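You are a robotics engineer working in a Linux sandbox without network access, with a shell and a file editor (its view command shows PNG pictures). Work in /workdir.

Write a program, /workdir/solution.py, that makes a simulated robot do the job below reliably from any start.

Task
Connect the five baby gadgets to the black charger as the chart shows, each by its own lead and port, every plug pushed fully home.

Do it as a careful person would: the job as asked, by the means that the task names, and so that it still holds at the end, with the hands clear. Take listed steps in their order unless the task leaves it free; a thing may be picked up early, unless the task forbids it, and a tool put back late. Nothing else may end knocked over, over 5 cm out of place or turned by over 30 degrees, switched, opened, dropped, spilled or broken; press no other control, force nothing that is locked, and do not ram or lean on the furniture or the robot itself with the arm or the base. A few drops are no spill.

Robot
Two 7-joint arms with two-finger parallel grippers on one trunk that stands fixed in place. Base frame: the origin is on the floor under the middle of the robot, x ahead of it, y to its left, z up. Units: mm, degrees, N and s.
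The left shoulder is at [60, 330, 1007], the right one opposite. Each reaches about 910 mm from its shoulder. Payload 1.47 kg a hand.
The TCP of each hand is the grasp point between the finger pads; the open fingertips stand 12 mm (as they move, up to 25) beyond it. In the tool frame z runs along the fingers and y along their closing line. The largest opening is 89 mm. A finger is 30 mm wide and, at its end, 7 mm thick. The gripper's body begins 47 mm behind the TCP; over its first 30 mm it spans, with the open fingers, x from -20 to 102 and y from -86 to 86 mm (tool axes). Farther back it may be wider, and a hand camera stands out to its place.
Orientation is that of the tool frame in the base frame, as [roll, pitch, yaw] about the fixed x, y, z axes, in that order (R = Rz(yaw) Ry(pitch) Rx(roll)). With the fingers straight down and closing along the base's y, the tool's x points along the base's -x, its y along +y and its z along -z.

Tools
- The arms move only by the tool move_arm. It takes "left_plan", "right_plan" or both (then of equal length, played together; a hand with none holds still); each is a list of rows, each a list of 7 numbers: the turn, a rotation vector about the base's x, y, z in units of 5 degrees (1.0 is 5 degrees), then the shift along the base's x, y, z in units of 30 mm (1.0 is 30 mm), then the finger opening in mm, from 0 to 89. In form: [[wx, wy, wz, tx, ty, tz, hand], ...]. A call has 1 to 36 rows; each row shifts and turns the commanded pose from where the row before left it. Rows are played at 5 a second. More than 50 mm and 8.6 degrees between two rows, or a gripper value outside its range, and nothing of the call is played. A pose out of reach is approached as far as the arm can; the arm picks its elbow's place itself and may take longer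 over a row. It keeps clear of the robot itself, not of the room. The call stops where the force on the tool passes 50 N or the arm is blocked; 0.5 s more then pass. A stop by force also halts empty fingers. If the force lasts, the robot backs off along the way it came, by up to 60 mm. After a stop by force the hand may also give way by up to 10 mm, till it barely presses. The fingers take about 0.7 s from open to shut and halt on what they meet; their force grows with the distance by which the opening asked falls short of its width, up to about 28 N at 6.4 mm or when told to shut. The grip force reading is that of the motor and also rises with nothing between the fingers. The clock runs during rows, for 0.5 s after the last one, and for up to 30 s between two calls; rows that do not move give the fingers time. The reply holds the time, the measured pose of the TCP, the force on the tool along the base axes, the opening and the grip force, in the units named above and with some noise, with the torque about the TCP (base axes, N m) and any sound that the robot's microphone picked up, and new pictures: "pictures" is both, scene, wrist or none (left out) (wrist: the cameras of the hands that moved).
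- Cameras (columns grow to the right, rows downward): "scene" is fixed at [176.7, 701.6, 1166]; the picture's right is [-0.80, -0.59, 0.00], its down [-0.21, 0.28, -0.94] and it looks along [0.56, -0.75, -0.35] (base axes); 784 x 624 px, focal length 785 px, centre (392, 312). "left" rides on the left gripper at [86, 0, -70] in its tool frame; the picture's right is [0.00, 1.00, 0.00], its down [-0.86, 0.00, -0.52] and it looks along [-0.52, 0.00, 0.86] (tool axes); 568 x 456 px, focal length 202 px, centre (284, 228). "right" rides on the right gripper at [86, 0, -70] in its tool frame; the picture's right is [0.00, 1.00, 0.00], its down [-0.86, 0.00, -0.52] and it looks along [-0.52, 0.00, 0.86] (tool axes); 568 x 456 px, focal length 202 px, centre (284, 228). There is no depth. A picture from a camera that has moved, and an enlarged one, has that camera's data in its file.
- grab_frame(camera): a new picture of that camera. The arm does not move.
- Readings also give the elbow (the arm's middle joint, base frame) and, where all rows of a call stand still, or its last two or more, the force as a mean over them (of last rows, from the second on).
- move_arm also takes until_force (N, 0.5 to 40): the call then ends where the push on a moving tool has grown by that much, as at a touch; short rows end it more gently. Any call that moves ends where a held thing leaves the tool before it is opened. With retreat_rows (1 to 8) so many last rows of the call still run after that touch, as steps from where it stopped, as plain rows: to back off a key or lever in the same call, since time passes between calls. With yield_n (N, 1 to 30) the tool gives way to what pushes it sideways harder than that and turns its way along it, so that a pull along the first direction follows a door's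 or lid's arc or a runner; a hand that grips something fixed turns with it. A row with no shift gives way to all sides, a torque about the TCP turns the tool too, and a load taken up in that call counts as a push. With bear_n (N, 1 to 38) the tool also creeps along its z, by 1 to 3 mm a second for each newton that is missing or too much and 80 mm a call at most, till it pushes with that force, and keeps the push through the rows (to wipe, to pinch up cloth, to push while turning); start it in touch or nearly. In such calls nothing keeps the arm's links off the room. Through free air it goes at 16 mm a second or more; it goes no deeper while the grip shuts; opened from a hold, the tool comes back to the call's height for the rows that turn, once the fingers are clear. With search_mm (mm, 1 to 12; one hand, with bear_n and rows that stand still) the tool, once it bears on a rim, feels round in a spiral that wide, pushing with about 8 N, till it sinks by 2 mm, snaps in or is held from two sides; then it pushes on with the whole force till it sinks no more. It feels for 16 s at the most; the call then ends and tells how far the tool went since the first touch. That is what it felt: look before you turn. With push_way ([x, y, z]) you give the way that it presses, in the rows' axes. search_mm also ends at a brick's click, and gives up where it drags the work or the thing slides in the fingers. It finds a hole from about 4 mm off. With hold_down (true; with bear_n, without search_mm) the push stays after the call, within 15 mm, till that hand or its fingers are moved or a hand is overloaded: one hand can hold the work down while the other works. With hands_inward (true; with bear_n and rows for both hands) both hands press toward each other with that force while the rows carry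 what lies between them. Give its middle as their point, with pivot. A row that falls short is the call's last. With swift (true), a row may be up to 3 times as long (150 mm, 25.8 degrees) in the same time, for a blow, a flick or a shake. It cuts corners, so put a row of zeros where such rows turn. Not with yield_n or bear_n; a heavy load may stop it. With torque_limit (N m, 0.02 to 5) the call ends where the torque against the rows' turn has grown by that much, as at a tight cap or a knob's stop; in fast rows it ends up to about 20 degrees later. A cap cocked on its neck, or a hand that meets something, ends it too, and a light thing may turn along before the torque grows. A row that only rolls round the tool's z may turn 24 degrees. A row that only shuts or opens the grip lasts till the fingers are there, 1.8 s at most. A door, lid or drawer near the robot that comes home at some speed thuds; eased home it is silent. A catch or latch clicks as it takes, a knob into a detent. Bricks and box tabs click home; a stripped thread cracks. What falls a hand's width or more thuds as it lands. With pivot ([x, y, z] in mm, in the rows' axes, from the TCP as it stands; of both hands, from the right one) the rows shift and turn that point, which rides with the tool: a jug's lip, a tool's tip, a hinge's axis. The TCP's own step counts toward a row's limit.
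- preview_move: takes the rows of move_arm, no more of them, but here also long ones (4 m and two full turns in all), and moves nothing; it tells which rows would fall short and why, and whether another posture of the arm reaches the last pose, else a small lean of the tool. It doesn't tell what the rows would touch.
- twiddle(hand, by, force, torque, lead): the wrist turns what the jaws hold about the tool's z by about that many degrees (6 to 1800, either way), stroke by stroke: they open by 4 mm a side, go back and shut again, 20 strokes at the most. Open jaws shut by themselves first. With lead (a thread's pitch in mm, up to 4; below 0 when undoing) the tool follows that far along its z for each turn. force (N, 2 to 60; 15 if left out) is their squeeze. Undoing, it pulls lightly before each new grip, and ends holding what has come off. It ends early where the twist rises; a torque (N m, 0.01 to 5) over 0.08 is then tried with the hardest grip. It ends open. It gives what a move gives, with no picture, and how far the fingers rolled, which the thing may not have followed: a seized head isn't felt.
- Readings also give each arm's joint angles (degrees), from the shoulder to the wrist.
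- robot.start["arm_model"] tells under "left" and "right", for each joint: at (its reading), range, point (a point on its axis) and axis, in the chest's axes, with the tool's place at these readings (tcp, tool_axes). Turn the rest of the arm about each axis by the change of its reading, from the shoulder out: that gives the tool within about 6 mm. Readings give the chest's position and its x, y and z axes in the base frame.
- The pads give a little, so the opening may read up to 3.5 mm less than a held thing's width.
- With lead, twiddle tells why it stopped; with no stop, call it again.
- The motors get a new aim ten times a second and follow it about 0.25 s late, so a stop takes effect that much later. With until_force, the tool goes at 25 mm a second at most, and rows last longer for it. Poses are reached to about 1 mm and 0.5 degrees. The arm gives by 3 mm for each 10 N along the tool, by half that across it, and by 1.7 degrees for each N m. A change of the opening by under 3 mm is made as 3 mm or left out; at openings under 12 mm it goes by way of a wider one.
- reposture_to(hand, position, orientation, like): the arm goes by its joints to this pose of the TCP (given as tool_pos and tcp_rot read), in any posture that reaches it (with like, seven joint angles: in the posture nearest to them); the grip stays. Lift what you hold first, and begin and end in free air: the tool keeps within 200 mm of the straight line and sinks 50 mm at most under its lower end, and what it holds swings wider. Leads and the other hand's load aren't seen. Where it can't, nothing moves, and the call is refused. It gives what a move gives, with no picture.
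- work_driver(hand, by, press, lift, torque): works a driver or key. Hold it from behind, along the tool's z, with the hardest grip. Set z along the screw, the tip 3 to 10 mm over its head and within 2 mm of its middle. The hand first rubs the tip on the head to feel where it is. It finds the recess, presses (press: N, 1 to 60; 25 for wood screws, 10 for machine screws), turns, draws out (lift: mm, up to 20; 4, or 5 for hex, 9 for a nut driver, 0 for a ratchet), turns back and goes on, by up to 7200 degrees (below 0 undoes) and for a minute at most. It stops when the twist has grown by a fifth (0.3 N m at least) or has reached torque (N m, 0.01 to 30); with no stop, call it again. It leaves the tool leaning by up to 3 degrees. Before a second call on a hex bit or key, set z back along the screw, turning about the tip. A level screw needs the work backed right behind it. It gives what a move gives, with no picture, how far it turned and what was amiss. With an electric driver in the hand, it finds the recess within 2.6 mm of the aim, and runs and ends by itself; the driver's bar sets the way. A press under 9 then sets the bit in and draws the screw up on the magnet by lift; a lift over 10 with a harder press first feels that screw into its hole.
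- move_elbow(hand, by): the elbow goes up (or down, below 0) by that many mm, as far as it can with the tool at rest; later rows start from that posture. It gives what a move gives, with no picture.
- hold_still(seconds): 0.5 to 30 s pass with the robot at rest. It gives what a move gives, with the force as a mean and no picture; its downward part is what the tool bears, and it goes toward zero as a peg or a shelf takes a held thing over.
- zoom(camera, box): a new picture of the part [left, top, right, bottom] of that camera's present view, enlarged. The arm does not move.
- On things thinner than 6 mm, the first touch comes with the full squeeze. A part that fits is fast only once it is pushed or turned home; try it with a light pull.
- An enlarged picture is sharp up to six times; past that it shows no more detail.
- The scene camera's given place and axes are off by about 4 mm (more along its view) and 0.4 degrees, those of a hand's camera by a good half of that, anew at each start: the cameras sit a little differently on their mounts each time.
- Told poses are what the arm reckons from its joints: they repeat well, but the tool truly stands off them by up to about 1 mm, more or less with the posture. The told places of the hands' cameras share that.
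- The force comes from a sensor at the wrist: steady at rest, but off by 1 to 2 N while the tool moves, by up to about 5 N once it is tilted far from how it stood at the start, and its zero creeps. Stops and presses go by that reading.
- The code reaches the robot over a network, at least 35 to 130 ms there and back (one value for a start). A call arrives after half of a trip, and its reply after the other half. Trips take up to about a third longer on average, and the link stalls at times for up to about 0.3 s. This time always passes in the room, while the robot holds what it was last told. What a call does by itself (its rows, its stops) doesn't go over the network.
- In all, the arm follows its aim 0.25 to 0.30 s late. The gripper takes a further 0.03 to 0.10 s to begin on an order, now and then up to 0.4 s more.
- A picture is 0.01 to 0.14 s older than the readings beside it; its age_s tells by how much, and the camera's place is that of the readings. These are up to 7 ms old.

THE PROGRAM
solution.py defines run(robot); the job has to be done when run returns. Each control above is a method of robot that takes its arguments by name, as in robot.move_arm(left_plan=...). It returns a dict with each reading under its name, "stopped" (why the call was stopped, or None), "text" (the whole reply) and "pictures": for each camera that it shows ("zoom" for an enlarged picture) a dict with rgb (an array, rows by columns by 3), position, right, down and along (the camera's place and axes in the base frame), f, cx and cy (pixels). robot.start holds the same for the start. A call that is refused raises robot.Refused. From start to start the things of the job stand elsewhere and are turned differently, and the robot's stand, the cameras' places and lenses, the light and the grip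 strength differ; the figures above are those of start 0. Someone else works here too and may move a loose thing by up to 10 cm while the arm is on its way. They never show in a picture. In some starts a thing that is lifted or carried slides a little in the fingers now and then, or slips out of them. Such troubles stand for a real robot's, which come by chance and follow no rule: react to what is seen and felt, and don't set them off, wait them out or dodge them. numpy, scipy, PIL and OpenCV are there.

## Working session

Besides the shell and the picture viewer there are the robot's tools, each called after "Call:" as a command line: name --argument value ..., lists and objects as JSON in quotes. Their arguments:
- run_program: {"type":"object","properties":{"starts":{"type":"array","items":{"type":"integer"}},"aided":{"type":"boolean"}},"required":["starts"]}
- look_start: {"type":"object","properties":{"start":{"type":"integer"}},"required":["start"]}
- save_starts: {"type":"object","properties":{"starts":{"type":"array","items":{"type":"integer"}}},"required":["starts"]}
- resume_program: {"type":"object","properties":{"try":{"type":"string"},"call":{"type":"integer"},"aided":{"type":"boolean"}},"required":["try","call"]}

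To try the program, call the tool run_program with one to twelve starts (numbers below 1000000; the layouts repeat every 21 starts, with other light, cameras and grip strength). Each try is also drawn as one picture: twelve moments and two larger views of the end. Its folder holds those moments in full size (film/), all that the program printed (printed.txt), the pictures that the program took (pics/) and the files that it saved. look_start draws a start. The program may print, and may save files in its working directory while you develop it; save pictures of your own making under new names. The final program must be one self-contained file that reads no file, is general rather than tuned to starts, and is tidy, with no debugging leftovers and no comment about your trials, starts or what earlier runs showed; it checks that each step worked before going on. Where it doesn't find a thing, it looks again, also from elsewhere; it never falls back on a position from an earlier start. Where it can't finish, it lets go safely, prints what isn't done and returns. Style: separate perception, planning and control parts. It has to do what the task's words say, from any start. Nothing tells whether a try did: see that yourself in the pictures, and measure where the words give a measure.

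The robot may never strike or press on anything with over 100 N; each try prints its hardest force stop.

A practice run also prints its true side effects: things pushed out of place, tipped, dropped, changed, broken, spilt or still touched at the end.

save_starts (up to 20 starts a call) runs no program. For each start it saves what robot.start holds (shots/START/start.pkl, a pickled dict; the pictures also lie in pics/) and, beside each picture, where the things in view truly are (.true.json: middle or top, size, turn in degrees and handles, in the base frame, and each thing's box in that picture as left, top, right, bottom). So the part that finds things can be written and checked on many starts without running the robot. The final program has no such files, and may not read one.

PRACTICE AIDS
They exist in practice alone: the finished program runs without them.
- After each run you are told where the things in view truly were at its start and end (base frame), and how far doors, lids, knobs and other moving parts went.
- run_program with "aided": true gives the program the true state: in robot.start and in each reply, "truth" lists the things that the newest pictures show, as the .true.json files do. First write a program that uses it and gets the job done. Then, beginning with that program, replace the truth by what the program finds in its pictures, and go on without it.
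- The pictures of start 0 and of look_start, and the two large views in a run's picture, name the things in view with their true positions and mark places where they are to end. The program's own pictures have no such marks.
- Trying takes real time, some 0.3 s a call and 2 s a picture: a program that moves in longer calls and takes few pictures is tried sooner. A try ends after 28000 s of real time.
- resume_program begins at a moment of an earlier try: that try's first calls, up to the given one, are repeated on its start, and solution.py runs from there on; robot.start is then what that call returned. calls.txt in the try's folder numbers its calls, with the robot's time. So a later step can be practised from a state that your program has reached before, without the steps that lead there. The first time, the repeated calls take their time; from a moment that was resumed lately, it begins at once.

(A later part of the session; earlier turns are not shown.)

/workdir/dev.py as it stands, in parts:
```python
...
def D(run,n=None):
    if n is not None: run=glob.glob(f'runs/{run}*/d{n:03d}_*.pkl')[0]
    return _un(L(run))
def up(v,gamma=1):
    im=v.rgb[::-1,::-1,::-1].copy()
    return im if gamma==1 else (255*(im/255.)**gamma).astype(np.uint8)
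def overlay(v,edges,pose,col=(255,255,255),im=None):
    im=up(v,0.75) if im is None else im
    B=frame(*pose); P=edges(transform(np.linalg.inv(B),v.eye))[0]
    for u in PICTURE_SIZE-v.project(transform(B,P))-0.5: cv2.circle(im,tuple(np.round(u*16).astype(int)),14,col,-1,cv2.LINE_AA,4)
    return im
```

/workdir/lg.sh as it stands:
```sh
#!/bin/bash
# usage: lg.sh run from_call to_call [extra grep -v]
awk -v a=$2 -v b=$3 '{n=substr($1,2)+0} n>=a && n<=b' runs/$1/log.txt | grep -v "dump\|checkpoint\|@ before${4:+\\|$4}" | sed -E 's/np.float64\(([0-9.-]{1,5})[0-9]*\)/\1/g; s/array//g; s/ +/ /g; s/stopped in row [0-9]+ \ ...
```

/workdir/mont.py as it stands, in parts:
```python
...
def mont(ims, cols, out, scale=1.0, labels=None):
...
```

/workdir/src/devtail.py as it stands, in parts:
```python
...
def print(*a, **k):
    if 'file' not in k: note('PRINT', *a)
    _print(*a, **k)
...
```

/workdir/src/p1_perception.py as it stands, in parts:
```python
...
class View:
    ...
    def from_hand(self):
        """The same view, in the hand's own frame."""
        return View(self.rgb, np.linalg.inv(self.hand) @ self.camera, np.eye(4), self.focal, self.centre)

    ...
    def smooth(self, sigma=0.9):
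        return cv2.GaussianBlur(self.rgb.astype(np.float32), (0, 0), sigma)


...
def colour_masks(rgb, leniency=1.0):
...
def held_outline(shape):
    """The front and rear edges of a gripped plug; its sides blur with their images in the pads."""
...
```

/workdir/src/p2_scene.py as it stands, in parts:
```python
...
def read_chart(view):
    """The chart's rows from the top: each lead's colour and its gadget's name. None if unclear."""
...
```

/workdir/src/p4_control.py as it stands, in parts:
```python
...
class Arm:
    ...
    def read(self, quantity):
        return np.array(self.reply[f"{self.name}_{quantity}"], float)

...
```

Call:
run_program --starts '[1,3,5,6,9,10,11,13,15,16,17,20]' --aided true

```text
start 1: the program ran to its end; ended at 729 s after 576 calls; force stops 0; side effects: none; picture: runs/015_start1/film.png
truly, at the start (base frame, mm): yellow lead middle [666.0, 238.0, 743.0]; large yellow plug middle [684.0, 91.0, 746.0], turned -173.0 degrees; small yellow plug middle [648.0, 383.0, 746.0], turned 7.0 degrees; blue lead middle [618.0, 68.0, 743.0]; large blue plug middle [646.0, -142.0, 746.0], turned -174.0 degrees; small blue plug middle [595.0, 278.0, 746.0], turned 0.0 degrees; green lead middle [613.0, 46.0, 744.0]; large green plug middle [632.0, 257.0, 746.0], turned -1.0 degrees; small green plug middle [592.0, -165.0, 746.0], turned 175.0 degrees; red lead middle [629.0, -106.0, 744.0]; large red plug middle [684.0, 28.0, 746.0], turned -33.0 degrees; small red plug middle [612.0, -251.0, 746.0], turned 179.0 degrees; purple lead middle [577.0, -116.0, 743.0]; large purple plug middle [577.0, 106.0, 746.0], turned 0.0 degrees; small purple plug middle [575.0, -337.0, 746.0], turned 180.0 degrees
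truly, at the end (base frame, mm): yellow lead middle [646.0, 202.0, 768.0]; large yellow plug middle [724.0, 150.0, 777.0], turned -89.0 degrees; small yellow plug middle [723.0, 245.0, 778.0], turned -91.0 degrees; blue lead middle [631.0, 234.0, 757.0]; large blue plug middle [724.0, 113.0, 777.0], turned -90.0 degrees; small blue plug middle [725.0, 359.0, 777.0], turned -90.0 degrees; green lead middle [637.0, -61.0, 760.0]; large green plug middle [724.0, 75.0, 778.0], turned -90.0 degrees; small green plug middle [723.0, -196.0, 777.0], turned -90.0 degrees; red lead middle [649.0, -26.0, 763.0]; large red plug middle [724.0, 37.0, 777.0], turned -90.0 degrees; small red plug middle [725.0, -84.0, 777.0], turned -90.0 degrees; purple lead middle [643.0, -158.0, 761.0]; large purple plug middle [724.0, -2.0, 777.0], turned -89.0 degrees; small purple plug middle [723.0, -317.0, 777.0], turned -90.0 degrees; stroller fan middle [777.0, -196.0, 820.0], turned -90.0 degrees
All ten plugs are home.

start 3: the program ran to its end; ended at 663 s after 540 calls; force stops 0; side effects: none; picture: runs/015_start3/film.png
truly, at the start (base frame, mm): yellow lead middle [624.0, 213.0, 743.0]; large yellow plug middle [643.0, 66.0, 746.0], turned -173.0 degrees; small yellow plug middle [606.0, 358.0, 746.0], turned 7.0 degrees; blue lead middle [608.0, 75.0, 743.0]; large blue plug middle [594.0, -137.0, 746.0], turned 176.0 degrees; small blue plug middle [634.0, 286.0, 746.0], turned -11.0 degrees; green lead middle [572.0, -2.0, 743.0]; large green plug middle [558.0, 210.0, 746.0], turned 4.0 degrees; small green plug middle [585.0, -212.0, 746.0], turned -176.0 degrees; red lead middle [620.0, -159.0, 743.0]; large red plug middle [635.0, -13.0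, 746.0], turned -6.0 degrees; small red plug middle [605.0, -306.0, 746.0], turned 174.0 degrees; purple lead middle [531.0, -196.0, 743.0]; large purple plug middle [532.0, 26.0, 746.0], turned 0.0 degrees; small purple plug middle [529.0, -417.0, 746.0], turned 180.0 degrees; milk warmer middle [709.0, -141.0, 806.0], turned -89.0 degrees
truly, at the end (base frame, mm): yellow lead middle [598.0, 164.0, 761.0]; large yellow plug middle [674.0, 107.0, 777.0], turned -89.0 degrees; small yellow plug middle [673.0, 206.0, 777.0], turned -90.0 degrees; blue lead middle [586.0, 183.0, 759.0]; large blue plug middle [674.0, 69.0, 777.0], turned -89.0 degrees; small blue plug middle [675.0, 316.0, 777.0], turned -90.0 degrees; green lead middle [589.0, -106.0, 757.0]; large green plug middle [674.0, 31.0, 777.0], turned -90.0 degrees; small green plug middle [673.0, -243.0, 777.0], turned -90.0 degrees; red lead middle [600.0, -76.0, 765.0]; large red plug middle [674.0, -7.0, 777.0], turned -90.0 degrees; small red plug middle [675.0, -141.0, 777.0], turned -90.0 degrees; purple lead middle [589.0, -197.0, 762.0]; large purple plug middle [674.0, -45.0, 777.0], turned -90.0 degrees; small purple plug middle [673.0, -351.0, 778.0], turned -90.0 degrees; stroller fan middle [727.0, -243.0, 820.0], turned -90.0 degrees
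green lead: the fingers are not closed on the cord alone
All ten plugs are home.

start 5: the program ran to its end; ended at 1024 s after 785 calls; force stops 0; side effects: none; picture: runs/015_start5/film.png
truly, at the start (base frame, mm): yellow lead middle [600.0, 171.0, 743.0]; large yellow plug middle [645.0, 31.0, 746.0], turned -167.0 degrees; small yellow plug middle [553.0, 310.0, 746.0], turned 16.0 degrees; blue lead middle [597.0, 150.0, 745.0]; large blue plug middle [577.0, -61.0, 746.0], turned 175.0 degrees; small blue plug middle [615.0, 362.0, 746.0], turned -2.0 degrees; green lead middle [588.0, 53.0, 746.0]; large green plug middle [597.0, 265.0, 749.0], turned 62.0 degrees; small green plug middle [579.0, -158.0, 747.0], turned 89.0 degrees; red lead middle [601.0, -158.0, 743.0]; large red plug middle [639.0, -17.0, 746.0], turned -23.0 degrees; small red plug middle [581.0, -304.0, 746.0], turned 173.0 degrees; purple lead middle [519.0, -93.0, 743.0]; large purple plug middle [528.0, 129.0, 746.0], turned -2.0 degrees; small purple plug middle [509.0, -314.0, 746.0], turned 178.0 degrees; milk warmer middle [726.0, -84.0, 806.0], turned -90.0 degrees
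truly, at the end (base frame, mm): yellow lead middle [597.0, 211.0, 763.0]; large yellow plug middle [674.0, 156.0, 777.0], turned -90.0 degrees; small yellow plug middle [673.0, 261.0, 777.0], turned -90.0 degrees; blue lead middle [586.0, 244.0, 759.0]; large blue plug middle [674.0, 118.0, 778.0], turned -90.0 degrees; small blue plug middle [675.0, 372.0, 777.0], turned -90.0 degrees; green lead middle [600.0, -28.0, 760.0]; large green plug middle [674.0, 80.0, 777.0], turned -89.0 degrees; small green plug middle [670.0, -186.0, 777.0], turned -96.0 degrees; red lead middle [601.0, 13.0, 761.0]; large red plug middle [674.0, 42.0, 777.0], turned -91.0 degrees; small red plug middle [666.0, -62.0, 777.0], turned -107.0 degrees; purple lead middle [590.0, -149.0, 757.0]; large purple plug middle [674.0, 4.0, 777.0], turned -90.0 degrees; small purple plug middle [673.0, -303.0, 777.0], turned -91.0 degrees; milk warmer middle [716.0, -77.0, 806.0], turned -107.0 degrees
red lead: there is no room for the fingers
red lead: neither arm reaches it
red lead: there is no room for the fingers
red lead: the fingers came down on something
red lead: there is no room for the fingers
blue lead: its lead caught on something
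red lead: there is no room for the fingers
red lead: there is no room for the fingers
red lead: there is no room for the fingers

start 6: the program ran to its end; ended at 573 s after 482 calls; force stops 0; side effects: none; picture: runs/015_start6/film.png
truly, at the start (base frame, mm): yellow lead middle [630.0, 193.0, 743.0]; large yellow plug middle [640.0, 46.0, 746.0], turned -176.0 degrees; small yellow plug middle [620.0, 339.0, 746.0], turned 4.0 degrees; blue lead middle [589.0, 67.0, 743.0]; large blue plug middle [606.0, -144.0, 746.0], turned -176.0 degrees; small blue plug middle [574.0, 280.0, 746.0], turned 4.0 degrees; green lead middle [541.0, -56.0, 743.0]; large green plug middle [527.0, 156.0, 746.0], turned 4.0 degrees; small green plug middle [555.0, -267.0, 746.0], turned -176.0 degrees; red lead middle [625.0, -212.0, 743.0]; large red plug middle [627.0, -65.0, 746.0], turned -1.0 degrees; small red plug middle [622.0, -360.0, 746.0], turned 179.0 degrees; purple lead middle [578.0, -216.0, 743.0]; large purple plug middle [582.0, 6.0, 746.0], turned -1.0 degrees; small purple plug middle [574.0, -437.0, 746.0], turned 179.0 degrees; milk warmer middle [726.0, -134.0, 806.0], turned -90.0 degrees
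truly, at the end (base frame, mm): yellow lead middle [596.0, 160.0, 768.0]; large yellow plug middle [674.0, 106.0, 777.0], turned -90.0 degrees; small yellow plug middle [673.0, 209.0, 777.0], turned -90.0 degrees; blue lead middle [581.0, 193.0, 757.0]; large blue plug middle [674.0, 69.0, 777.0], turned -92.0 degrees; small blue plug middle [675.0, 317.0, 777.0], turned -90.0 degrees; green lead middle [587.0, -107.0, 761.0]; large green plug middle [674.0, 30.0, 778.0], turned -90.0 degrees; small green plug middle [673.0, -243.0, 777.0], turned -90.0 degrees; red lead middle [600.0, -73.0, 763.0]; large red plug middle [674.0, -8.0, 777.0], turned -90.0 degrees; small red plug middle [675.0, -134.0, 777.0], turned -90.0 degrees; purple lead middle [589.0, -198.0, 760.0]; large purple plug middle [674.0, -46.0, 777.0], turned -90.0 degrees; small purple plug middle [673.0, -352.0, 777.0], turned -91.0 degrees; stroller fan middle [727.0, -243.0, 820.0], turned -90.0 degrees
All ten plugs are home.

start 9: the program ran to its end; ended at 676 s after 554 calls; force stops 0; side effects: none; picture: runs/015_start9/film.png
truly, at the start (base frame, mm): yellow lead middle [669.0, 268.0, 743.0]; large yellow plug middle [671.0, 121.0, 746.0], turned -179.0 degrees; small yellow plug middle [666.0, 414.0, 746.0], turned 1.0 degrees; blue lead middle [641.0, 104.0, 743.0]; large blue plug middle [631.0, -108.0, 746.0], turned 178.0 degrees; small blue plug middle [653.0, 316.0, 746.0], turned -3.0 degrees; green lead middle [615.0, 28.0, 743.0]; large green plug middle [610.0, 241.0, 746.0], turned 1.0 degrees; small green plug middle [621.0, -183.0, 746.0], turned -177.0 degrees; red lead middle [671.0, -152.0, 743.0]; large red plug middle [682.0,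 -5.0, 746.0], turned -4.0 degrees; small red plug middle [661.0, -299.0, 746.0], turned 176.0 degrees; purple lead middle [591.0, -147.0, 743.0]; large purple plug middle [572.0, 75.0, 746.0], turned 5.0 degrees; small purple plug middle [609.0, -367.0, 746.0], turned -175.0 degrees; stroller fan middle [771.0, -187.0, 820.0], turned -89.0 degrees
truly, at the end (base frame, mm): yellow lead middle [646.0, 206.0, 768.0]; large yellow plug middle [724.0, 153.0, 777.0], turned -90.0 degrees; small yellow plug middle [723.0, 252.0, 778.0], turned -90.0 degrees; blue lead middle [637.0, 249.0, 757.0]; large blue plug middle [724.0, 115.0, 777.0], turned -91.0 degrees; small blue plug middle [725.0, 383.0, 777.0], turned -90.0 degrees; green lead middle [636.0, -54.0, 757.0]; large green plug middle [724.0, 77.0, 777.0], turned -90.0 degrees; small green plug middle [723.0, -187.0, 777.0], turned -90.0 degrees; red lead middle [649.0, -26.0, 764.0]; large red plug middle [724.0, 39.0, 777.0], turned -90.0 degrees; small red plug middle [725.0, -84.0, 777.0], turned -90.0 degrees; purple lead middle [636.0, -147.0, 761.0]; large purple plug middle [724.0, 1.0, 777.0], turned -90.0 degrees; small purple plug middle [723.0, -296.0, 778.0], turned -90.0 degrees; stroller fan middle [777.0, -187.0, 820.0], turned -90.0 degrees
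red lead: the fingers are not closed on the cord alone
red lead: the fingers are not closed on the cord alone
All ten plugs are home.

start 10: the program ran to its end; ended at 151 s after 108 calls; force stops 0; side effects: none; picture: runs/015_start10/film.png
truly, at the start (base frame, mm): yellow lead middle [619.0, 180.0, 743.0]; large yellow plug middle [638.0, 34.0, 746.0], turned -173.0 degrees; small yellow plug middle [600.0, 325.0, 746.0], turned 8.0 degrees; blue lead middle [604.0, 35.0, 743.0]; large blue plug middle [594.0, -177.0, 746.0], turned 176.0 degrees; small blue plug middle [620.0, 247.0, 746.0], turned -6.0 degrees; green lead middle [559.0, -25.0, 743.0]; large green plug middle [571.0, 187.0, 746.0], turned -3.0 degrees; small green plug middle [546.0, -236.0, 746.0], turned 178.0 degrees; red lead middle [629.0, -212.0, 743.0]; large red plug middle [640.0, -65.0, 746.0], turned -4.0 degrees; small red plug middle [618.0, -360.0, 746.0], turned 176.0 degrees; purple lead middle [564.0, -193.0, 743.0]; large purple plug middle [583.0, 29.0, 746.0], turned -6.0 degrees; small purple plug middle [539.0, -413.0, 746.0], turned 174.0 degrees
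truly, at the end (base frame, mm): yellow lead middle [619.0, 180.0, 743.0]; large yellow plug middle [638.0, 34.0, 746.0], turned -173.0 degrees; small yellow plug middle [600.0, 325.0, 746.0], turned 8.0 degrees; blue lead middle [604.0, 35.0, 743.0]; large blue plug middle [594.0, -177.0, 746.0], turned 176.0 degrees; small blue plug middle [620.0, 247.0, 746.0], turned -6.0 degrees; green lead middle [559.0, -25.0, 743.0]; large green plug middle [571.0, 187.0, 746.0], turned -3.0 degrees; small green plug middle [546.0, -236.0, 746.0], turned 178.0 degrees; red lead middle [629.0, -212.0, 743.0]; large red plug middle [640.0, -65.0, 746.0], turned -4.0 degrees; small red plug middle [618.0, -360.0, 746.0], turned 176.0 degrees; purple lead middle [564.0, -193.0, 743.0]; large purple plug middle [583.0, 29.0, 746.0], turned -6.0 degrees; small purple plug middle [539.0, -413.0, 746.0], turned 174.0 degrees; night light middle [727.0, 321.0, 809.0], turned -90.0 degrees
the chart could not be read
the left hand did not get where it should
the left hand did not get where it should
the left hand did not get where it should
the left hand did not get where it should
the left hand did not get where it should
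the left hand did not get where it should
the left hand did not get where it should
the left hand did not get where it should
Not pushed home: all plugs

start 11: the program ran to its end; ended at 695 s after 532 calls; force stops 0; side effects: none; picture: runs/015_start11/film.png
truly, at the start (base frame, mm): yellow lead middle [626.0, 268.0, 743.0]; large yellow plug middle [637.0, 120.0, 746.0], turned -176.0 degrees; small yellow plug middle [615.0, 413.0, 746.0], turned 4.0 degrees; blue lead middle [606.0, -17.0, 743.0]; large blue plug middle [608.0, -229.0, 746.0], turned -180.0 degrees; small blue plug middle [605.0, 196.0, 746.0], turned 0.0 degrees; green lead middle [545.0, 63.0, 743.0]; large green plug middle [531.0, 275.0, 746.0], turned 3.0 degrees; small green plug middle [579.0, -145.0, 746.0], turned -166.0 degrees; red lead middle [626.0, -211.0, 743.0]; large red plug middle [626.0, -63.0, 746.0], turned 0.0 degrees; small red plug middle [626.0, -359.0, 746.0], turned 180.0 degrees; purple lead middle [547.0, -151.0, 743.0]; large purple plug middle [513.0, 69.0, 746.0], turned 9.0 degrees; small purple plug middle [583.0, -369.0, 746.0], turned -171.0 degrees; milk warmer middle [726.0, -84.0, 806.0], turned -90.0 degrees
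truly, at the end (base frame, mm): yellow lead middle [596.0, 208.0, 767.0]; large yellow plug middle [674.0, 158.0, 777.0], turned -90.0 degrees; small yellow plug middle [673.0, 251.0, 777.0], turned -90.0 degrees; blue lead middle [581.0, 242.0, 757.0]; large blue plug middle [674.0, 120.0, 777.0], turned -90.0 degrees; small blue plug middle [675.0, 364.0, 777.0], turned -90.0 degrees; green lead middle [589.0, -55.0, 757.0]; large green plug middle [674.0, 82.0, 777.0], turned -90.0 degrees; small green plug middle [673.0, -193.0, 777.0], turned -90.0 degrees; red lead middle [600.0, -21.0, 764.0]; large red plug middle [674.0, 44.0, 777.0], turned -90.0 degrees; small red plug middle [675.0, -84.0, 777.0], turned -90.0 degrees; purple lead middle [590.0, -148.0, 761.0]; large purple plug middle [674.0, 5.0, 777.0], turned -89.0 degrees; small purple plug middle [673.0, -304.0, 777.0], turned -90.0 degrees; stroller fan middle [727.0, -193.0, 820.0], turned -90.0 degrees
All ten plugs are home.

start 13: the program ran to its end; ended at 926 s after 703 calls; force stops 0; side effects: none; picture: runs/015_start13/film.png
truly, at the start (base frame, mm): yellow lead middle [578.0, 171.0, 743.0]; large yellow plug middle [605.0, 26.0, 749.0], turned -168.0 degrees; small yellow plug middle [556.0, 315.0, 746.0], turned 5.0 degrees; blue lead middle [605.0, 16.0, 743.0]; large blue plug middle [600.0, -196.0, 746.0], turned 179.0 degrees; small blue plug middle [611.0, 229.0, 746.0], turned -1.0 degrees; green lead middle [576.0, -73.0, 744.0]; large green plug middle [619.0, 134.0, 747.0], turned -19.0 degrees; small green plug middle [557.0, -283.0, 746.0], turned 176.0 degrees; red lead middle [619.0, -225.0, 743.0]; large red plug middle [637.0, -78.0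, 746.0], turned -7.0 degrees; small red plug middle [602.0, -372.0, 746.0], turned 173.0 degrees; purple lead middle [515.0, -133.0, 743.0]; large purple plug middle [516.0, 89.0, 746.0], turned 0.0 degrees; small purple plug middle [514.0, -355.0, 746.0], turned 180.0 degrees; milk warmer middle [712.0, -138.0, 806.0], turned -86.0 degrees
truly, at the end (base frame, mm): yellow lead middle [595.0, 161.0, 768.0]; large yellow plug middle [674.0, 112.0, 777.0], turned -90.0 degrees; small yellow plug middle [673.0, 202.0, 778.0], turned -90.0 degrees; blue lead middle [582.0, 199.0, 757.0]; large blue plug middle [674.0, 74.0, 777.0], turned -91.0 degrees; small blue plug middle [675.0, 323.0, 777.0], turned -90.0 degrees; green lead middle [591.0, -104.0, 757.0]; large green plug middle [674.0, 36.0, 777.0], turned -89.0 degrees; small green plug middle [673.0, -244.0, 777.0], turned -90.0 degrees; red lead middle [612.0, -61.0, 770.0]; large red plug middle [674.0, -2.0, 777.0], turned -91.0 degrees; small red plug middle [675.0, -139.0, 777.0], turned -90.0 degrees; purple lead middle [591.0, -194.0, 760.0]; large purple plug middle [674.0, -40.0, 778.0], turned -90.0 degrees; small purple plug middle [673.0, -351.0, 777.0], turned -91.0 degrees; stroller fan middle [727.0, -243.0, 820.0], turned -90.0 degrees
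red lead: the right hand was stopped
All ten plugs are home.

start 15: the program ran to its end; ended at 622 s after 524 calls; force stops 0; side effects: none; picture: runs/015_start15/film.png
truly, at the start (base frame, mm): yellow lead middle [627.0, 283.0, 743.0]; large yellow plug middle [632.0, 135.0, 746.0], turned -178.0 degrees; small yellow plug middle [622.0, 429.0, 746.0], turned 2.0 degrees; blue lead middle [599.0, 170.0, 743.0]; large blue plug middle [603.0, -42.0, 746.0], turned 178.0 degrees; small blue plug middle [587.0, 383.0, 746.0], turned 3.0 degrees; green lead middle [537.0, 94.0, 743.0]; large green plug middle [515.0, 305.0, 746.0], turned 6.0 degrees; small green plug middle [559.0, -116.0, 746.0], turned -174.0 degrees; red lead middle [620.0, -82.0, 743.0]; large red plug middle [622.0, 66.0, 746.0], turned 1.0 degrees; small red plug middle [609.0, -229.0, 746.0], turned 176.0 degrees; purple lead middle [532.0, -25.0, 743.0]; large purple plug middle [509.0, 196.0, 746.0], turned 6.0 degrees; small purple plug middle [554.0, -245.0, 746.0], turned -174.0 degrees; sound machine middle [698.0, 305.0, 781.0], turned -90.0 degrees
truly, at the end (base frame, mm): yellow lead middle [596.0, 257.0, 768.0]; large yellow plug middle [674.0, 204.0, 777.0], turned -90.0 degrees; small yellow plug middle [673.0, 306.0, 777.0], turned -90.0 degrees; blue lead middle [582.0, 290.0, 757.0]; large blue plug middle [674.0, 166.0, 777.0], turned -90.0 degrees; small blue plug middle [675.0, 415.0, 777.0], turned -90.0 degrees; green lead middle [588.0, -7.0, 757.0]; large green plug middle [674.0, 127.0, 777.0], turned -90.0 degrees; small green plug middle [673.0, -143.0, 777.0], turned -90.0 degrees; red lead middle [599.0, 25.0, 765.0];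 large red plug middle [674.0, 90.0, 777.0], turned -90.0 degrees; small red plug middle [675.0, -37.0, 778.0], turned -90.0 degrees; purple lead middle [589.0, -100.0, 762.0]; large purple plug middle [674.0, 52.0, 778.0], turned -90.0 degrees; small purple plug middle [673.0, -255.0, 777.0], turned -91.0 degrees; stroller fan middle [727.0, -143.0, 820.0], turned -90.0 degrees
All ten plugs are home.

start 16: the program ran to its end; ended at 859 s after 695 calls; force stops 0; side effects: none; picture: runs/015_start16/film.png
truly, at the start (base frame, mm): yellow lead middle [630.0, 201.0, 743.0]; large yellow plug middle [625.0, 53.0, 746.0], turned 178.0 degrees; small yellow plug middle [635.0, 347.0, 746.0], turned -2.0 degrees; blue lead middle [577.0, 80.0, 743.0]; large blue plug middle [576.0, -132.0, 746.0], turned 176.0 degrees; small blue plug middle [564.0, 292.0, 746.0], turned 3.0 degrees; green lead middle [596.0, 9.0, 744.0]; large green plug middle [539.0, 211.0, 746.0], turned 27.0 degrees; small green plug middle [598.0, -199.0, 746.0], turned 172.0 degrees; red lead middle [633.0, -242.0, 743.0]; large red plug middle [628.0, -95.0, 746.0], turned 2.0 degrees; small red plug middle [637.0, -390.0, 746.0], turned -178.0 degrees; purple lead middle [522.0, -187.0, 743.0]; large purple plug middle [519.0, 36.0, 746.0], turned 1.0 degrees; small purple plug middle [525.0, -408.0, 746.0], turned -179.0 degrees; stroller fan middle [689.0, -234.0, 820.0], turned -89.0 degrees
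truly, at the end (base frame, mm): yellow lead middle [596.0, 157.0, 768.0]; large yellow plug middle [674.0, 103.0, 777.0], turned -90.0 degrees; small yellow plug middle [673.0, 204.0, 777.0], turned -90.0 degrees; blue lead middle [582.0, 191.0, 757.0]; large blue plug middle [674.0, 66.0, 777.0], turned -90.0 degrees; small blue plug middle [675.0, 315.0, 777.0], turned -90.0 degrees; green lead middle [585.0, -103.0, 757.0]; large green plug middle [674.0, 27.0, 777.0], turned -90.0 degrees; small green plug middle [673.0, -235.0, 777.0], turned -90.0 degrees; red lead middle [575.0, -82.0, 753.0]; large red plug middle [575.0, 44.0, 746.0], turned -17.0 degrees; small red plug middle [675.0, -132.0, 777.0], turned -90.0 degrees; purple lead middle [590.0, -203.0, 762.0]; large purple plug middle [674.0, -49.0, 777.0], turned -90.0 degrees; small purple plug middle [673.0, -359.0, 777.0], turned -90.0 degrees; stroller fan middle [727.0, -235.0, 820.0], turned -90.0 degrees
blue lead: the fingers are not closed on the cord alone
yellow lead: the right hand was stopped
red lead: neither arm reaches it
red lead: neither arm reaches it
red lead: neither arm reaches it
red lead: neither arm reaches it
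red lead: neither arm reaches it
red lead: neither arm reaches it
red lead: neither arm reaches it
Not pushed home: large red plug

start 17: the program ran to its end; ended at 807 s after 661 calls; force stops 1, the hardest at 50 N; side effects: none; picture: runs/015_start17/film.png
truly, at the start (base frame, mm): yellow lead middle [613.0, 259.0, 743.0]; large yellow plug middle [628.0, 113.0, 746.0], turned -174.0 degrees; small yellow plug middle [599.0, 405.0, 746.0], turned 6.0 degrees; blue lead middle [577.0, 102.0, 743.0]; large blue plug middle [585.0, -110.0, 746.0], turned -178.0 degrees; small blue plug middle [570.0, 315.0, 746.0], turned 2.0 degrees; green lead middle [559.0, 2.0, 743.0]; large green plug middle [546.0, 213.0, 746.0], turned 2.0 degrees; small green plug middle [590.0, -207.0, 746.0], turned -167.0 degrees; red lead middle [622.0, -179.0, 743.0]; large red plug middle [628.0, -32.0, 746.0], turned -2.0 degrees; small red plug middle [616.0, -327.0, 746.0], turned 178.0 degrees; purple lead middle [551.0, -118.0, 743.0]; large purple plug middle [526.0, 103.0, 746.0], turned 7.0 degrees; small purple plug middle [579.0, -337.0, 746.0], turned -174.0 degrees; sound machine middle [714.0, 257.0, 781.0], turned -86.0 degrees
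truly, at the end (base frame, mm): yellow lead middle [595.0, 210.0, 764.0]; large yellow plug middle [670.0, 161.0, 776.0], turned -83.0 degrees; small yellow plug middle [673.0, 257.0, 777.0], turned -90.0 degrees; blue lead middle [582.0, 250.0, 757.0]; large blue plug middle [674.0, 125.0, 777.0], turned -90.0 degrees; small blue plug middle [675.0, 375.0, 777.0], turned -90.0 degrees; green lead middle [593.0, -55.0, 758.0]; large green plug middle [674.0, 87.0, 778.0], turned -90.0 degrees; small green plug middle [673.0, -198.0, 777.0], turned -90.0 degrees; red lead middle [600.0, -19.0, 764.0]; large red plug middle [674.0, 49.0, 777.0], turned -90.0 degrees; small red plug middle [675.0, -84.0, 777.0], turned -90.0 degrees; purple lead middle [594.0, -148.0, 763.0]; large purple plug middle [674.0, 11.0, 777.0], turned -89.0 degrees; small purple plug middle [673.0, -309.0, 777.0], turned -90.0 degrees; stroller fan middle [727.0, -198.0, 820.0], turned -90.0 degrees
blue lead: the left hand was stopped
blue lead: the left hand was stopped
Not pushed home: large yellow plug

start 20: the program ran to its end; ended at 631 s after 526 calls; force stops 0; side effects: none; picture: runs/015_start20/film.png
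truly, at the start (base frame, mm): yellow lead middle [627.0, 159.0, 743.0]; large yellow plug middle [622.0, 12.0, 746.0], turned 178.0 degrees; small yellow plug middle [633.0, 305.0, 746.0], turned -2.0 degrees; blue lead middle [604.0, 1.0, 743.0]; large blue plug middle [596.0, -211.0, 746.0], turned 178.0 degrees; small blue plug middle [614.0, 214.0, 746.0], turned -2.0 degrees; green lead middle [564.0, -83.0, 743.0]; large green plug middle [566.0, 129.0, 746.0], turned -1.0 degrees; small green plug middle [562.0, -294.0, 746.0], turned 179.0 degrees; red lead middle [630.0, -224.0, 743.0]; large red plug middle [625.0, -76.0, 746.0], turned 2.0 degrees; small red plug middle [635.0, -372.0, 746.0], turned -178.0 degrees; purple lead middle [528.0, -143.0, 743.0]; large purple plug middle [508.0, 79.0, 746.0], turned 5.0 degrees; small purple plug middle [547.0, -363.0, 746.0], turned -175.0 degrees; milk warmer middle [705.0, -131.0, 806.0], turned -85.0 degrees
truly, at the end (base frame, mm): yellow lead middle [596.0, 156.0, 767.0]; large yellow plug middle [674.0, 105.0, 777.0], turned -88.0 degrees; small yellow plug middle [673.0, 202.0, 777.0], turned -90.0 degrees; blue lead middle [581.0, 190.0, 757.0]; large blue plug middle [674.0, 68.0, 777.0], turned -90.0 degrees; small blue plug middle [675.0, 312.0, 778.0], turned -89.0 degrees; green lead middle [585.0, -103.0, 757.0]; large green plug middle [674.0, 29.0, 777.0], turned -89.0 degrees; small green plug middle [673.0, -235.0, 777.0], turned -90.0 degrees; red lead middle [597.0, -72.0, 763.0]; large red plug middle [674.0, -8.0, 777.0], turned -90.0 degrees; small red plug middle [670.0, -132.0, 776.0], turned -88.0 degrees; purple lead middle [593.0, -206.0, 764.0]; large purple plug middle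 [674.0, -47.0, 778.0], turned -90.0 degrees; small purple plug middle [673.0, -366.0, 777.0], turned -91.0 degrees; stroller fan middle [727.0, -235.0, 820.0], turned -90.0 degrees
Not pushed home: small red plug
```

```bash
cd /workdir && python ev.py 015 | sed 's/PRINT All ten plugs are home./ALL/'; ./lg.sh 015_start10 48 70 | cut -c1-260| head -12; n=$(grep -n "push False" runs/015_start20/log.txt | head -1 | cut -d: -f1); sed -n "$((n-14)),$((n+6))p" runs/015_start20/log.txt | grep -v "dump\|@" | cut -c1-330;  n=$(grep -n "push False" runs/015_start17/log.txt | head -1 | cut -d: -f1); sed -n "$((n-14)),$((n+6))p" runs/015_start17/log.txt | grep -v "dump\|@"| cut -c1-330
```

```text
015_start1 729s | 59:Dg | 80:Ly ok | 161:Sy ok | 200:Sb ok | 241:Lb ok | 281:Dr | 304:Lr ok | 342:Sr ok | 383:Dg | 405:Dg | 427:Lp ok | 466:Sp ok | 503:Sg ok | 540:Lg ok ALL
015_start10 151s PRINT the chart could not be r SHORT SHORT SHORT SHORT SHORT SHORT SHORT SHORT all plugs
015_start11 694s | 59:Db | 82:Dr | 104:Db | 125:Dy | 146:Sr ok | 188:Lr ok | 227:Sg ok | 265:Lg ok | 303:Ly ok | 341:Sy ok | 378:Sp ok | 416:Lp ok | 455:Lb ok | 494:Sb ok ALL
015_start13 926s | 60:Dg | 82:Db | 104:Dy | 125:Dg | 146:Dy | 167:Db | 188:Dg | 209:Dy | 230:Ly ok | 267:Sy ok | 307:Lb ok | 345:Sb ok | 384:Lr ok | 423:Sr the right hand was stopped | 443:Dr | 465:Sr ok | 505:Lg ok | 543:Sg ok | 582:Sp ok | 620:Lp ok ALL
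015_start15 622s | 82:Db | 104:Dg | 125:Sy ok | 164:Ly ok | 204:Lb ok | 243:Sb ok | 285:Lr ok | 326:Sr ok | 367:Sp ok | 406:Sg ok | 444:Lg ok | 485:Lp ok ALL
015_start16 859s | 57:Dr | 79:Db CORDW | 97:Dr | 118:Dr | 139:Dr | 161:Ly the right hand was stopped | 185:Dy | 208:Db neither arm reaches it neither arm reaches it neither arm reaches it neither arm reaches it neither arm reaches it neither arm reaches it neither arm reaches it | 300:Sr ok | 342:Sg ok | 380:Db | 401:Lg ok | 442:Db | 463:Ly ok | 501:Sy ok | 539:Sp ok | 578:Lp ok | 618:Lb ok | 658:Sb ok large red plug
015_start17 807s | 59:Ly | 209:Sy ok | 247:Sb ok | 287:Lb the left hand was stopped | 309:Lb the left hand was stopped | 329:Db | 350:Lb ok | 388:Dg | 410:Lr ok | 449:Sr ok | 490:Lp ok | 526:Sp ok | 563:Sg ok | 600:Dg | 622:Lg ok large yellow plug
015_start20 630s | 59:Dg | 81:Db | 103:Ly ok | 145:Sy ok | 184:Lb ok | 223:Sb ok | 263:Lr ok | 304:Sr | 373:Lg ok | 413:Sg ok | 450:Sp ok | 487:Lp ok small red plug
015_start3 663s | 59:Dg CORDW | 77:Dg | 99:Ly ok | 140:Sy ok | 178:Sb ok | 219:Lb ok | 259:Sr ok | 300:Dr | 322:Dr | 345:Lr ok | 384:Sg ok | 423:Lg ok | 462:Lp ok | 503:Sp ok ALL
015_start5 1024s | 59:Sg | 91:Dg | 113:Dy | 135:Db | 157:Lr ok | 196:Sr there is no room for the finge neither arm reaches it | 215:Dr | 236:Sr there is no room for the finge | 249:Dr ONTOP | 263:Sr there is no room for the finge | 276:Dr | 297:Lg ok | 336:Sr ok | 378:Sg ok | 417:Db | 438:Db | 460:Db | 481:Ly ok | 522:Sy ok | 559:Sb | 589:Sb ok | 630:Lb c! c! CAUGHT there is no room for the finge there is no room for the finge there is no room for the finge | 673:Lb ok | 713:Sp ok | 752:Lp ok PRINT time cap
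015_start6 573s | 59:Dg | 80:Sy ok | 117:Ly ok | 155:Sb ok | 195:Lb ok | 236:Lr ok | 294:Sr ok | 332:Sp ok | 368:Lp ok | 407:Sg ok | 443:Lg ok ALL
015_start9 676s | 57:Dg | 78:Ly ok | 118:Dr | 140:Sy ok | 180:Sb ok | 221:Lb ok | 261:Sr ok | 302:Dr | 325:Dr CORDW | 343:Dr CORDW | 360:Lr ok | 401:Sg ok | 438:Lg ok | 479:Lp ok | 518:Sp ok ALL
[48 63s] sockets ('r', [690.5, 319.9, 775.2]) ('f', [688.3, 203.6, 777.1]) ('p', [685.9, 106.1, 779.8]) ('p', [685.8, 68.6, 779.7]) ('p', [686.2, 31.0, 779.4]) ('p', [686.5, -6.6, 779.4]) ('p', [687.8, -44.4, 778.5]) ('r', [688.2,
[51 70s] seat [686.2 31. 779.4] [664.7 29.2 789.2 -0. 24.5 0.2] [-2. -1.2 0.6]
[63 79s] sockets ('r', [688.5, 320.3, 776.9]) ('f', [688.6, 204.1, 776.7]) ('p', [687.6, 106.3, 778.0]) ('p', [687.8, 68.5, 777.9]) ('p', [687.8, 30.6, 778.0]) ('p', [687.1, -7.4, 778.8]) ('p', [687.4, -45.1, 778.7]) ('r', [687.8,
[306 398s]   fits 0.86 s0 [595.4, -232.5, 745.7, -69.6, -0.6, -2.8] 0.63 s1 [594.6, -230.6, 747.7, -72.4, 1.0, -10.7]
[308 399s]   fits 0.76 s0 [595.6, -232.3, 746.0, -69.7, -1.8, -3.3] 0.36 s1 [596.0, -231.3, 745.9, -68.8, -2.7, -0.7]
[311 404s]   touch True 0.46 [0.  0.3 0.9] Grasp(pose=array([ 592. , -222.6,  766.9,  -69.7,   12. ,    0. ]), opening=np.float64(26.0), cost=np.float64(5.937171043518958))
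[314 407s]   held 14.3 was [  4.7  -0.  -23.5   0.  -14.1  -3.3] is [  6.   -0.  -22.1  -0.  -12.9   1.6] 0.77
[320 418s]   held 14.3 was [  6.   -0.  -22.1  -0.  -12.9   1.6] is [  6.   -0.  -22.   -0.  -12.9   2.6] 0.8
[320 418s]   socket 1 [-0.   0.2  0.5] 0.95
[322 420s]   aim 54.74 [-0.1  0.2  0.2 -0.3  0.2 -0. ]
[325 422s]   adv 1.5 51.6/0/-0,-0 53.3/0/0,0 55.6/2/-0,3
[326 423s]   adv 12 57.0/4/-0,2
[335 430s]   adv 32.0 58.0/6/-1,3 58.7/9/-2,3 59.7/11/-1,3 60.0/15/-2,3 60.4/20/-3,5 60.9/23/-3,5 61.3/27/-3,6 61.5/30/-3,5 61.9/33/-3,6
[336 432s]   push False  e61.9/1/1,0 14.1
[338 433s]   stuck True e61.9/1/1,0 e60.1/-2/-0,-0 e60.1/-2/-1,-0
[363 456s]   adv 43.0 25.2/-0/0,0 27.8/-0/0,0 30.0/-0/0,0 32.1/0/0,0 34.3/0/0,0 35.7/2/-0,0 37.0/4/0,0 37.1/8/-1,1 37.3/12/-1,0 37.8/15/-1,0 38.5/18/-2,0 38.8/21/-2,2 39.1/25/-2,2 39.4/30/-3,2 39.5/32/-4,2 39.5/37/-4,4 39.6/38/-3,3 39.7/41/-3,6 39.8/41/-3,6 40.2/41/-3,6 40.3/43/-3,8 40.3/44/-4,9
[364 458s]   push False  e40.0/4/-1,1 7.9
[367 462s] == checkpoint
[372 463s] survey lg[569, 48, 92]17 sg[592, -374, -89]14 lp[508, 77, 95]18 sp[548, -365, -85]14
[156 184s]   feel 3.2 240.0 0.1 9.4 [3.  0.4]
[157 185s]   feel 3.2 264.0 0.0 10.2 [3.2 1.8]
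[158 186s]   feel 3.2 288.0 0.0 11.6 [3.5 3.7]
[159 187s]   feel 3.2 312.0 0.0 13.7 [2.5 5.5]
[160 187s]   feel 3.2 336.0 0.0 13.1 [1.8 6.4]
[164 191s]   held 17.9 was [  6.3   0.  -21.1  -0.   -6.    0. ] is [  6.2   0.  -21.2  -0.   -6.    0.1] 0.65
[164 191s]   socket 1 [-0.   0.2 -0.1] 0.94
[166 193s]   aim 59.63 [-0.1  0.4  0.2  0.1  0.5 -0.1]
[168 195s]   adv 1.5 56.6/0/0,-0 58.5/2/-0,-0
[169 196s]   adv 12 59.6/4/-0,-3
[176 202s]   adv 32.0 59.9/9/0,1 60.0/15/0,3 60.1/21/2,5 60.0/26/2,6 61.6/25/1,5 61.8/30/2,5 63.2/33/2,4
[177 203s]   push False  e63.2/1/0,-0 17.9
[179 205s]   stuck True e63.2/1/0,-0 e61.8/-2/0,-2 e61.6/0/0,0
[199 224s]   adv 43.0 26.8/0/0,-0 29.2/0/-0,0 31.6/0/-0,0 33.9/0/-0,0 35.8/0/0,0 37.8/1/0,0 39.0/4/0,1 39.6/8/1,2 39.7/13/1,2 39.9/16/2,3 40.1/21/2,3 40.2/24/1,4 40.3/28/2,4 40.8/32/2,4 41.2/37/3,5 41.3/40/2,4 41.5/44/3,4
[200 226s]   push False  e40.9/5/2,2 7.4
[203 230s] == checkpoint
[208 233s] survey sy[599, 394, 78]14 lb[587, -109, -88]17 sb[570, 315, 87]14 lg[547, 212, 94]18 sg[592, -208, -77]14 lr[630, -33, 86]18 sr[618, -327, -91]14 lp[527, 101, 97]18 sp[581, -339, -85]13
```

```bash
cd /workdir && ./lg.sh 015_start17 59 165 "feel\|better\|survey\|order" | cut -c1-220; grep -h "dump.*\(held\|missed\)" runs/015_start17/log.txt | head -6; grep -h "dump.*held" runs/015_start20/log.txt | grep "^\[3[12]"; ./lg.sh 015_start10 64 80 | cut -c1-220 | head -12; ls runs/015_start10/ | grep chart
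```

```text
[59 81s] pick large yellow plug left 360.0
[62 94s] fits 0.89 l0 [628.7, 112.2, 745.8, 275.1, -0.7, -1.8] 0.56 s0 [628.6, 112.9, 746.9, 264.5, -0.8, -4.9]
[64 96s] fits 0.87 l0 [628.5, 112.6, 746.6, 275.7, -2.4, -0.2] 0.53 s0 [628.4, 113.2, 747.2, 265.4, -1.4, -4.9]
[67 100s] touch True 0.67 [0.2 -0.2 0.7] ([626.3, 119.6, 766.6, 275.7, 4. , 4. ]), opening=23.41, cost=3.400)
[70 103s] held 18.3 was [6.2 -0. -21.4 0. -6.4 -3.9] is [6. -0. -21.5 0. -6.2 -4.1] 0.99
[76 114s] held 17.9 was [6. -0. -21.5 0. -6.2 -0. ] is [6.4 -0. -21. -0. -5.9 0.1] 0.63
[76 114s] socket 1 [-0. 0.1 0. ] 0.94
[78 116s] aim 59.54 [-0.1 -0.2 -0.2 -0.2 -0. 0. ]
[81 119s] adv 1.5 56.6/-0/0,-0 58.2/1/0,-0 59.4/3/1,-2
[83 120s] adv 12 59.8/10/2,1 59.9/14/2,3
[120 152s] held 17.9 was [6.4 -0. -21. -0. -5.9 0. ] is [6.3 0. -21.1 -0. -6. 0.1] 0.64
[120 152s] socket 1 [-0. 0.2 -0.1] 0.95
[122 155s] aim 59.58 [-0.4 -0. 0.5 -0.3 -0.1 -0.3]
[125 158s] adv 1.5 56.6/-0/-0,-0 58.4/1/-0,-0 59.4/2/0,-2
[127 159s] adv 12 59.9/8/1,-1 60.0/16/2,3
[164 191s] held 17.9 was [6.3 0. -21.1 -0. -6. 0. ] is [6.2 0. -21.2 -0. -6. 0.1] 0.65
[164 191s] socket 1 [-0. 0.2 -0.1] 0.94
[70 103s]     dump 8 held
[76 114s]     dump 9 held
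[117 149s]     dump 10 missed
[120 152s]     dump 11 held
[161 187s]     dump 12 missed
[164 191s]     dump 13 held
[314 407s]     dump 32 held
[320 418s]     dump 33 held
[71 87s] PRINT the chart could not be read
[74 93s] seat [687.8 30.6 778. ] [665.1 29.1 789.5 0.1 24.2 0.1] [-5.1 2.4 2.7]
[77 98s] seat [688.6 204.1 776.7] [664.9 203. 789.9 -0.1 25. -0.3] [-4.3 -1. 2.7]
[79 101s] short left [646.5 320.3 789.9 0. 25. 0. ] [-24.9 -8.8 45. 0.1 0. 0.6] None [0. -0.1 0.2] [-172.3 -17.3 174.4 129.6 -0.9 8.2 -176.5]
[79 101s] PRINT the left hand did not get where it should
d006_chart.pkl
d007_chart.pkl
d008_chart.pkl
```

```bash
cd /workdir && cat > t.py <<'EOF'
exec(open('dev.py').read())
ims=[]
for r,n in (('015_start17',8),('015_start17',9),('015_start20',32),('015_start20',33)):
    d=D(r,n); v=d['view'].from_hand(); ims.append(overlay(v,held_outline(d['shape']),d['pose']))
ims.append(up(D('015_start17',10)['view'],0.7))
for n in (6,7,8): ims.append(up(D('015_start10',n)['view']))
mont(ims,4,'v/a.png',0.7,['17-8','17-9','20-32','20-33','missed','c6','c7','c8'])
def note(*a): print(*a)
b=None
for n in (6,7,8):
    c=read_chart(D('015_start10',n)['view']); print(n, c and [(x,w.shape) for x,w in c])
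EOF
python t.py; grep likeness runs/015_*/log.txt | cut -c6-
```

```text
6 None
7 None
8 None
015_start1/log.txt:[53 71s] likeness [1 0 3 2 4] [94. 93. 94. 93. 96.]
015_start11/log.txt:[51 68s] likeness [1 0 3 2 4] [39. 91. 95. 93. 95.]
015_start13/log.txt:[51 74s] likeness [1 0 3 2 4] [47. 93. 91. 90. 95.]
015_start15/log.txt:[74 90s] likeness [1 0 3 2 4] [55. 93. 95. 91. 97.]
015_start16/log.txt:[51 75s] likeness [1 0 3 2 4] [51. 92. 96. 93. 97.]
015_start17/log.txt:[51 70s] likeness [1 0 3 2 4] [65. 93. 92. 92. 95.]
015_start20/log.txt:[51 68s] likeness [1 0 3 2 4] [60. 94. 86. 89. 93.]
015_start3/log.txt:[51 68s] likeness [1 0 3 2 4] [50. 94. 96. 94. 95.]
015_start5/log.txt:[51 63s] likeness [1 0 3 2 4] [57. 93. 87. 87. 93.]
015_start6/log.txt:[51 70s] likeness [1 0 3 2 4] [60. 95. 90. 90. 94.]
015_start9/log.txt:[51 66s] likeness [1 0 3 2 4] [49. 93. 94. 94. 97.]
```

View /workdir/v/a.png

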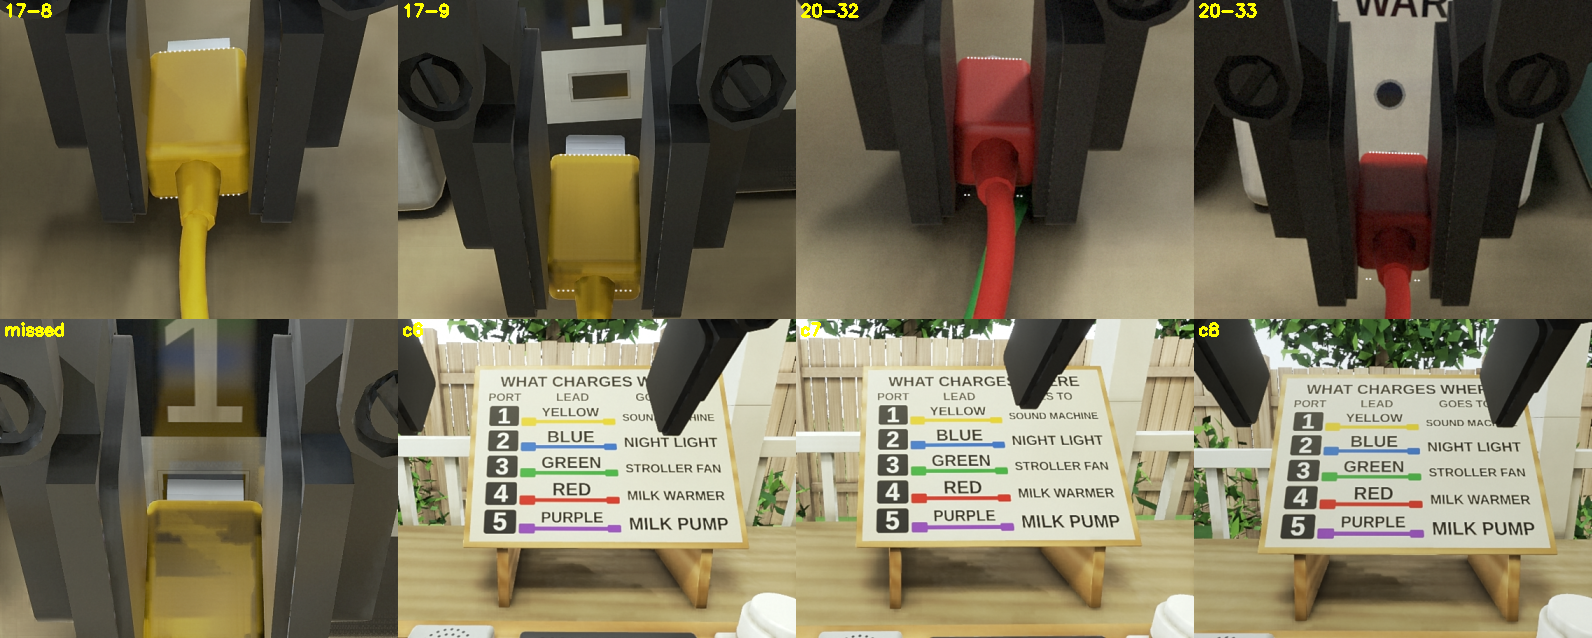

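```bash
cd /workdir && cat > forces.py <<'EOF'
import re,sys,glob
for run in sorted(glob.glob(f'runs/{sys.argv[1]}*')):
    out=[];sup=[]
    for l in open(run+'/log.txt'):
        if '] pick' in l: w=l.split(); p=w[3][0].upper()+w[4][0]; sup=[]; feel=0
        if '   held' in l: sup.append(float(l.split()[-1]))
        if '   feel' in l: feel+=1
        if 'adv 32' in l:
            f=[int(x.split('/')[1]) for x in l.split() if '/' in x]
            out.append(f"{p}{max(f,default=0)}"+('' if '*' in l or not f else 'X')+(f'f{feel}' if feel else '')+(f'({min(sup)})' if min(sup)<0.9 else ''))
    print(run[9:],*out)
EOF
python forces.py 01[45]; cat > t.py <<'EOF'
exec(open('dev.py').read())
v=D('015_start10',7)['view']; rgb=v.smooth(0.6); value=rgb.max(2)
paper = (value - rgb.min(axis=2) < 0.33 * value) & (value > 0.55 * np.percentile(value, 90))
for colour, mask in colour_masks(rgb, 0.85).items():
    count, labels, stats, _ = cv2.connectedComponentsWithStats(mask.astype(np.uint8))
    big=np.argsort(-stats[1:,4])[:2]+1
    print(colour,stats[big].tolist())
hsv=cv2.cvtColor(rgb/255,cv2.COLOR_RGB2HSV)[::-1,::-1]
print(hsv[140:150,225])
EOF
python t.py
```

```text
start0 Sy14 Ly23 Sb17 Lb12 Lr12 Sr20 Sp15 Lp13 Lg11 Sg23
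start12 Ly19 Sy10 Sb9 Lb18 Lr14f32 Sr16 Lg18 Sg12 Sp13 Lp20
start13
start19 Sy15 Ly18(0.67) Sb22 Lb14 Lr23 Sr8 Lg21 Sg13 Sp13 Lp21f22
start4 Ly15 Sy10 Sb18(0.86) Lb24 Lr16f32 Sr19 Sg12 Lg22 Lp19 Sp8
start5 Sb20 Lb22 Ly20 Sy13 Lr15 Sr15(0.89) Lg16 Sg12 Sp16 Lp14
start1 Ly20f32 Sy16 Sb21 Lb20(0.66) Lr20 Sr20 Lp15 Sp8 Sg20 Lg13
start10
start11 Sr20 Lr21 Sg18 Lg16 Ly12 Sy12(0.89) Sp17 Lp20 Lb20 Sb11
start13 Ly11 Sy16 Lb12 Sb11 Lr15 Sr15 Lg12(0.79) Sg17 Sp14 Lp21f32
start15 Sy14 Ly16 Lb17 Sb23 Lr22 Sr18 Sp17 Sg14 Lg18 Lp20
start16 Sr23 Sg12(0.89) Lg20 Ly12 Sy13 Sp17 Lp15 Lb22 Sb11
start17 Ly33Xf64(0.63) Sy15 Sb16 Lb13 Lr13 Sr20 Lp13 Sp15 Sg15 Lg21
start20 Ly16 Sy13 Lb12 Sb16 Lr20 Sr33X(0.77) Lg22 Sg14 Sp11 Lp20
start3 Ly19 Sy10 Sb20 Lb17 Sr15 Lr16 Sg9 Lg11 Lp20 Sp11
start5 Lr16 Lg14 Sr13 Sg12 Ly22 Sy10 Sb20 Lb24 Sp16 Lp15
start6 Sy8 Ly16 Sb14 Lb16 Lr34X Lr16 Sr11 Sp8 Lp18 Sg10 Lg27
start9 Ly16 Sy14 Sb18 Lb13 Sr11 Lr18 Sg8 Lg22 Lp16 Sp9
yellow [[126, 43, 107, 89, 4322], [406, 42, 73, 88, 1609]]
red [[261, 193, 142, 13, 894]]
green [[287, 430, 110, 26, 1681], [265, 232, 139, 14, 1068]]
blue [[269, 270, 135, 12, 862]]
purple [[256, 151, 147, 14, 1046]]
[[60.02  0.1   0.92]
 [55.38  0.22  0.93]
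 [54.46  0.43  0.89]
 [54.28  0.62  0.89]
 [54.4   0.68  0.9 ]
 [54.36  0.62  0.89]
 [54.41  0.46  0.89]
 [55.46  0.25  0.92]
 [59.59  0.12  0.92]
 [65.63  0.08  0.91]]
```

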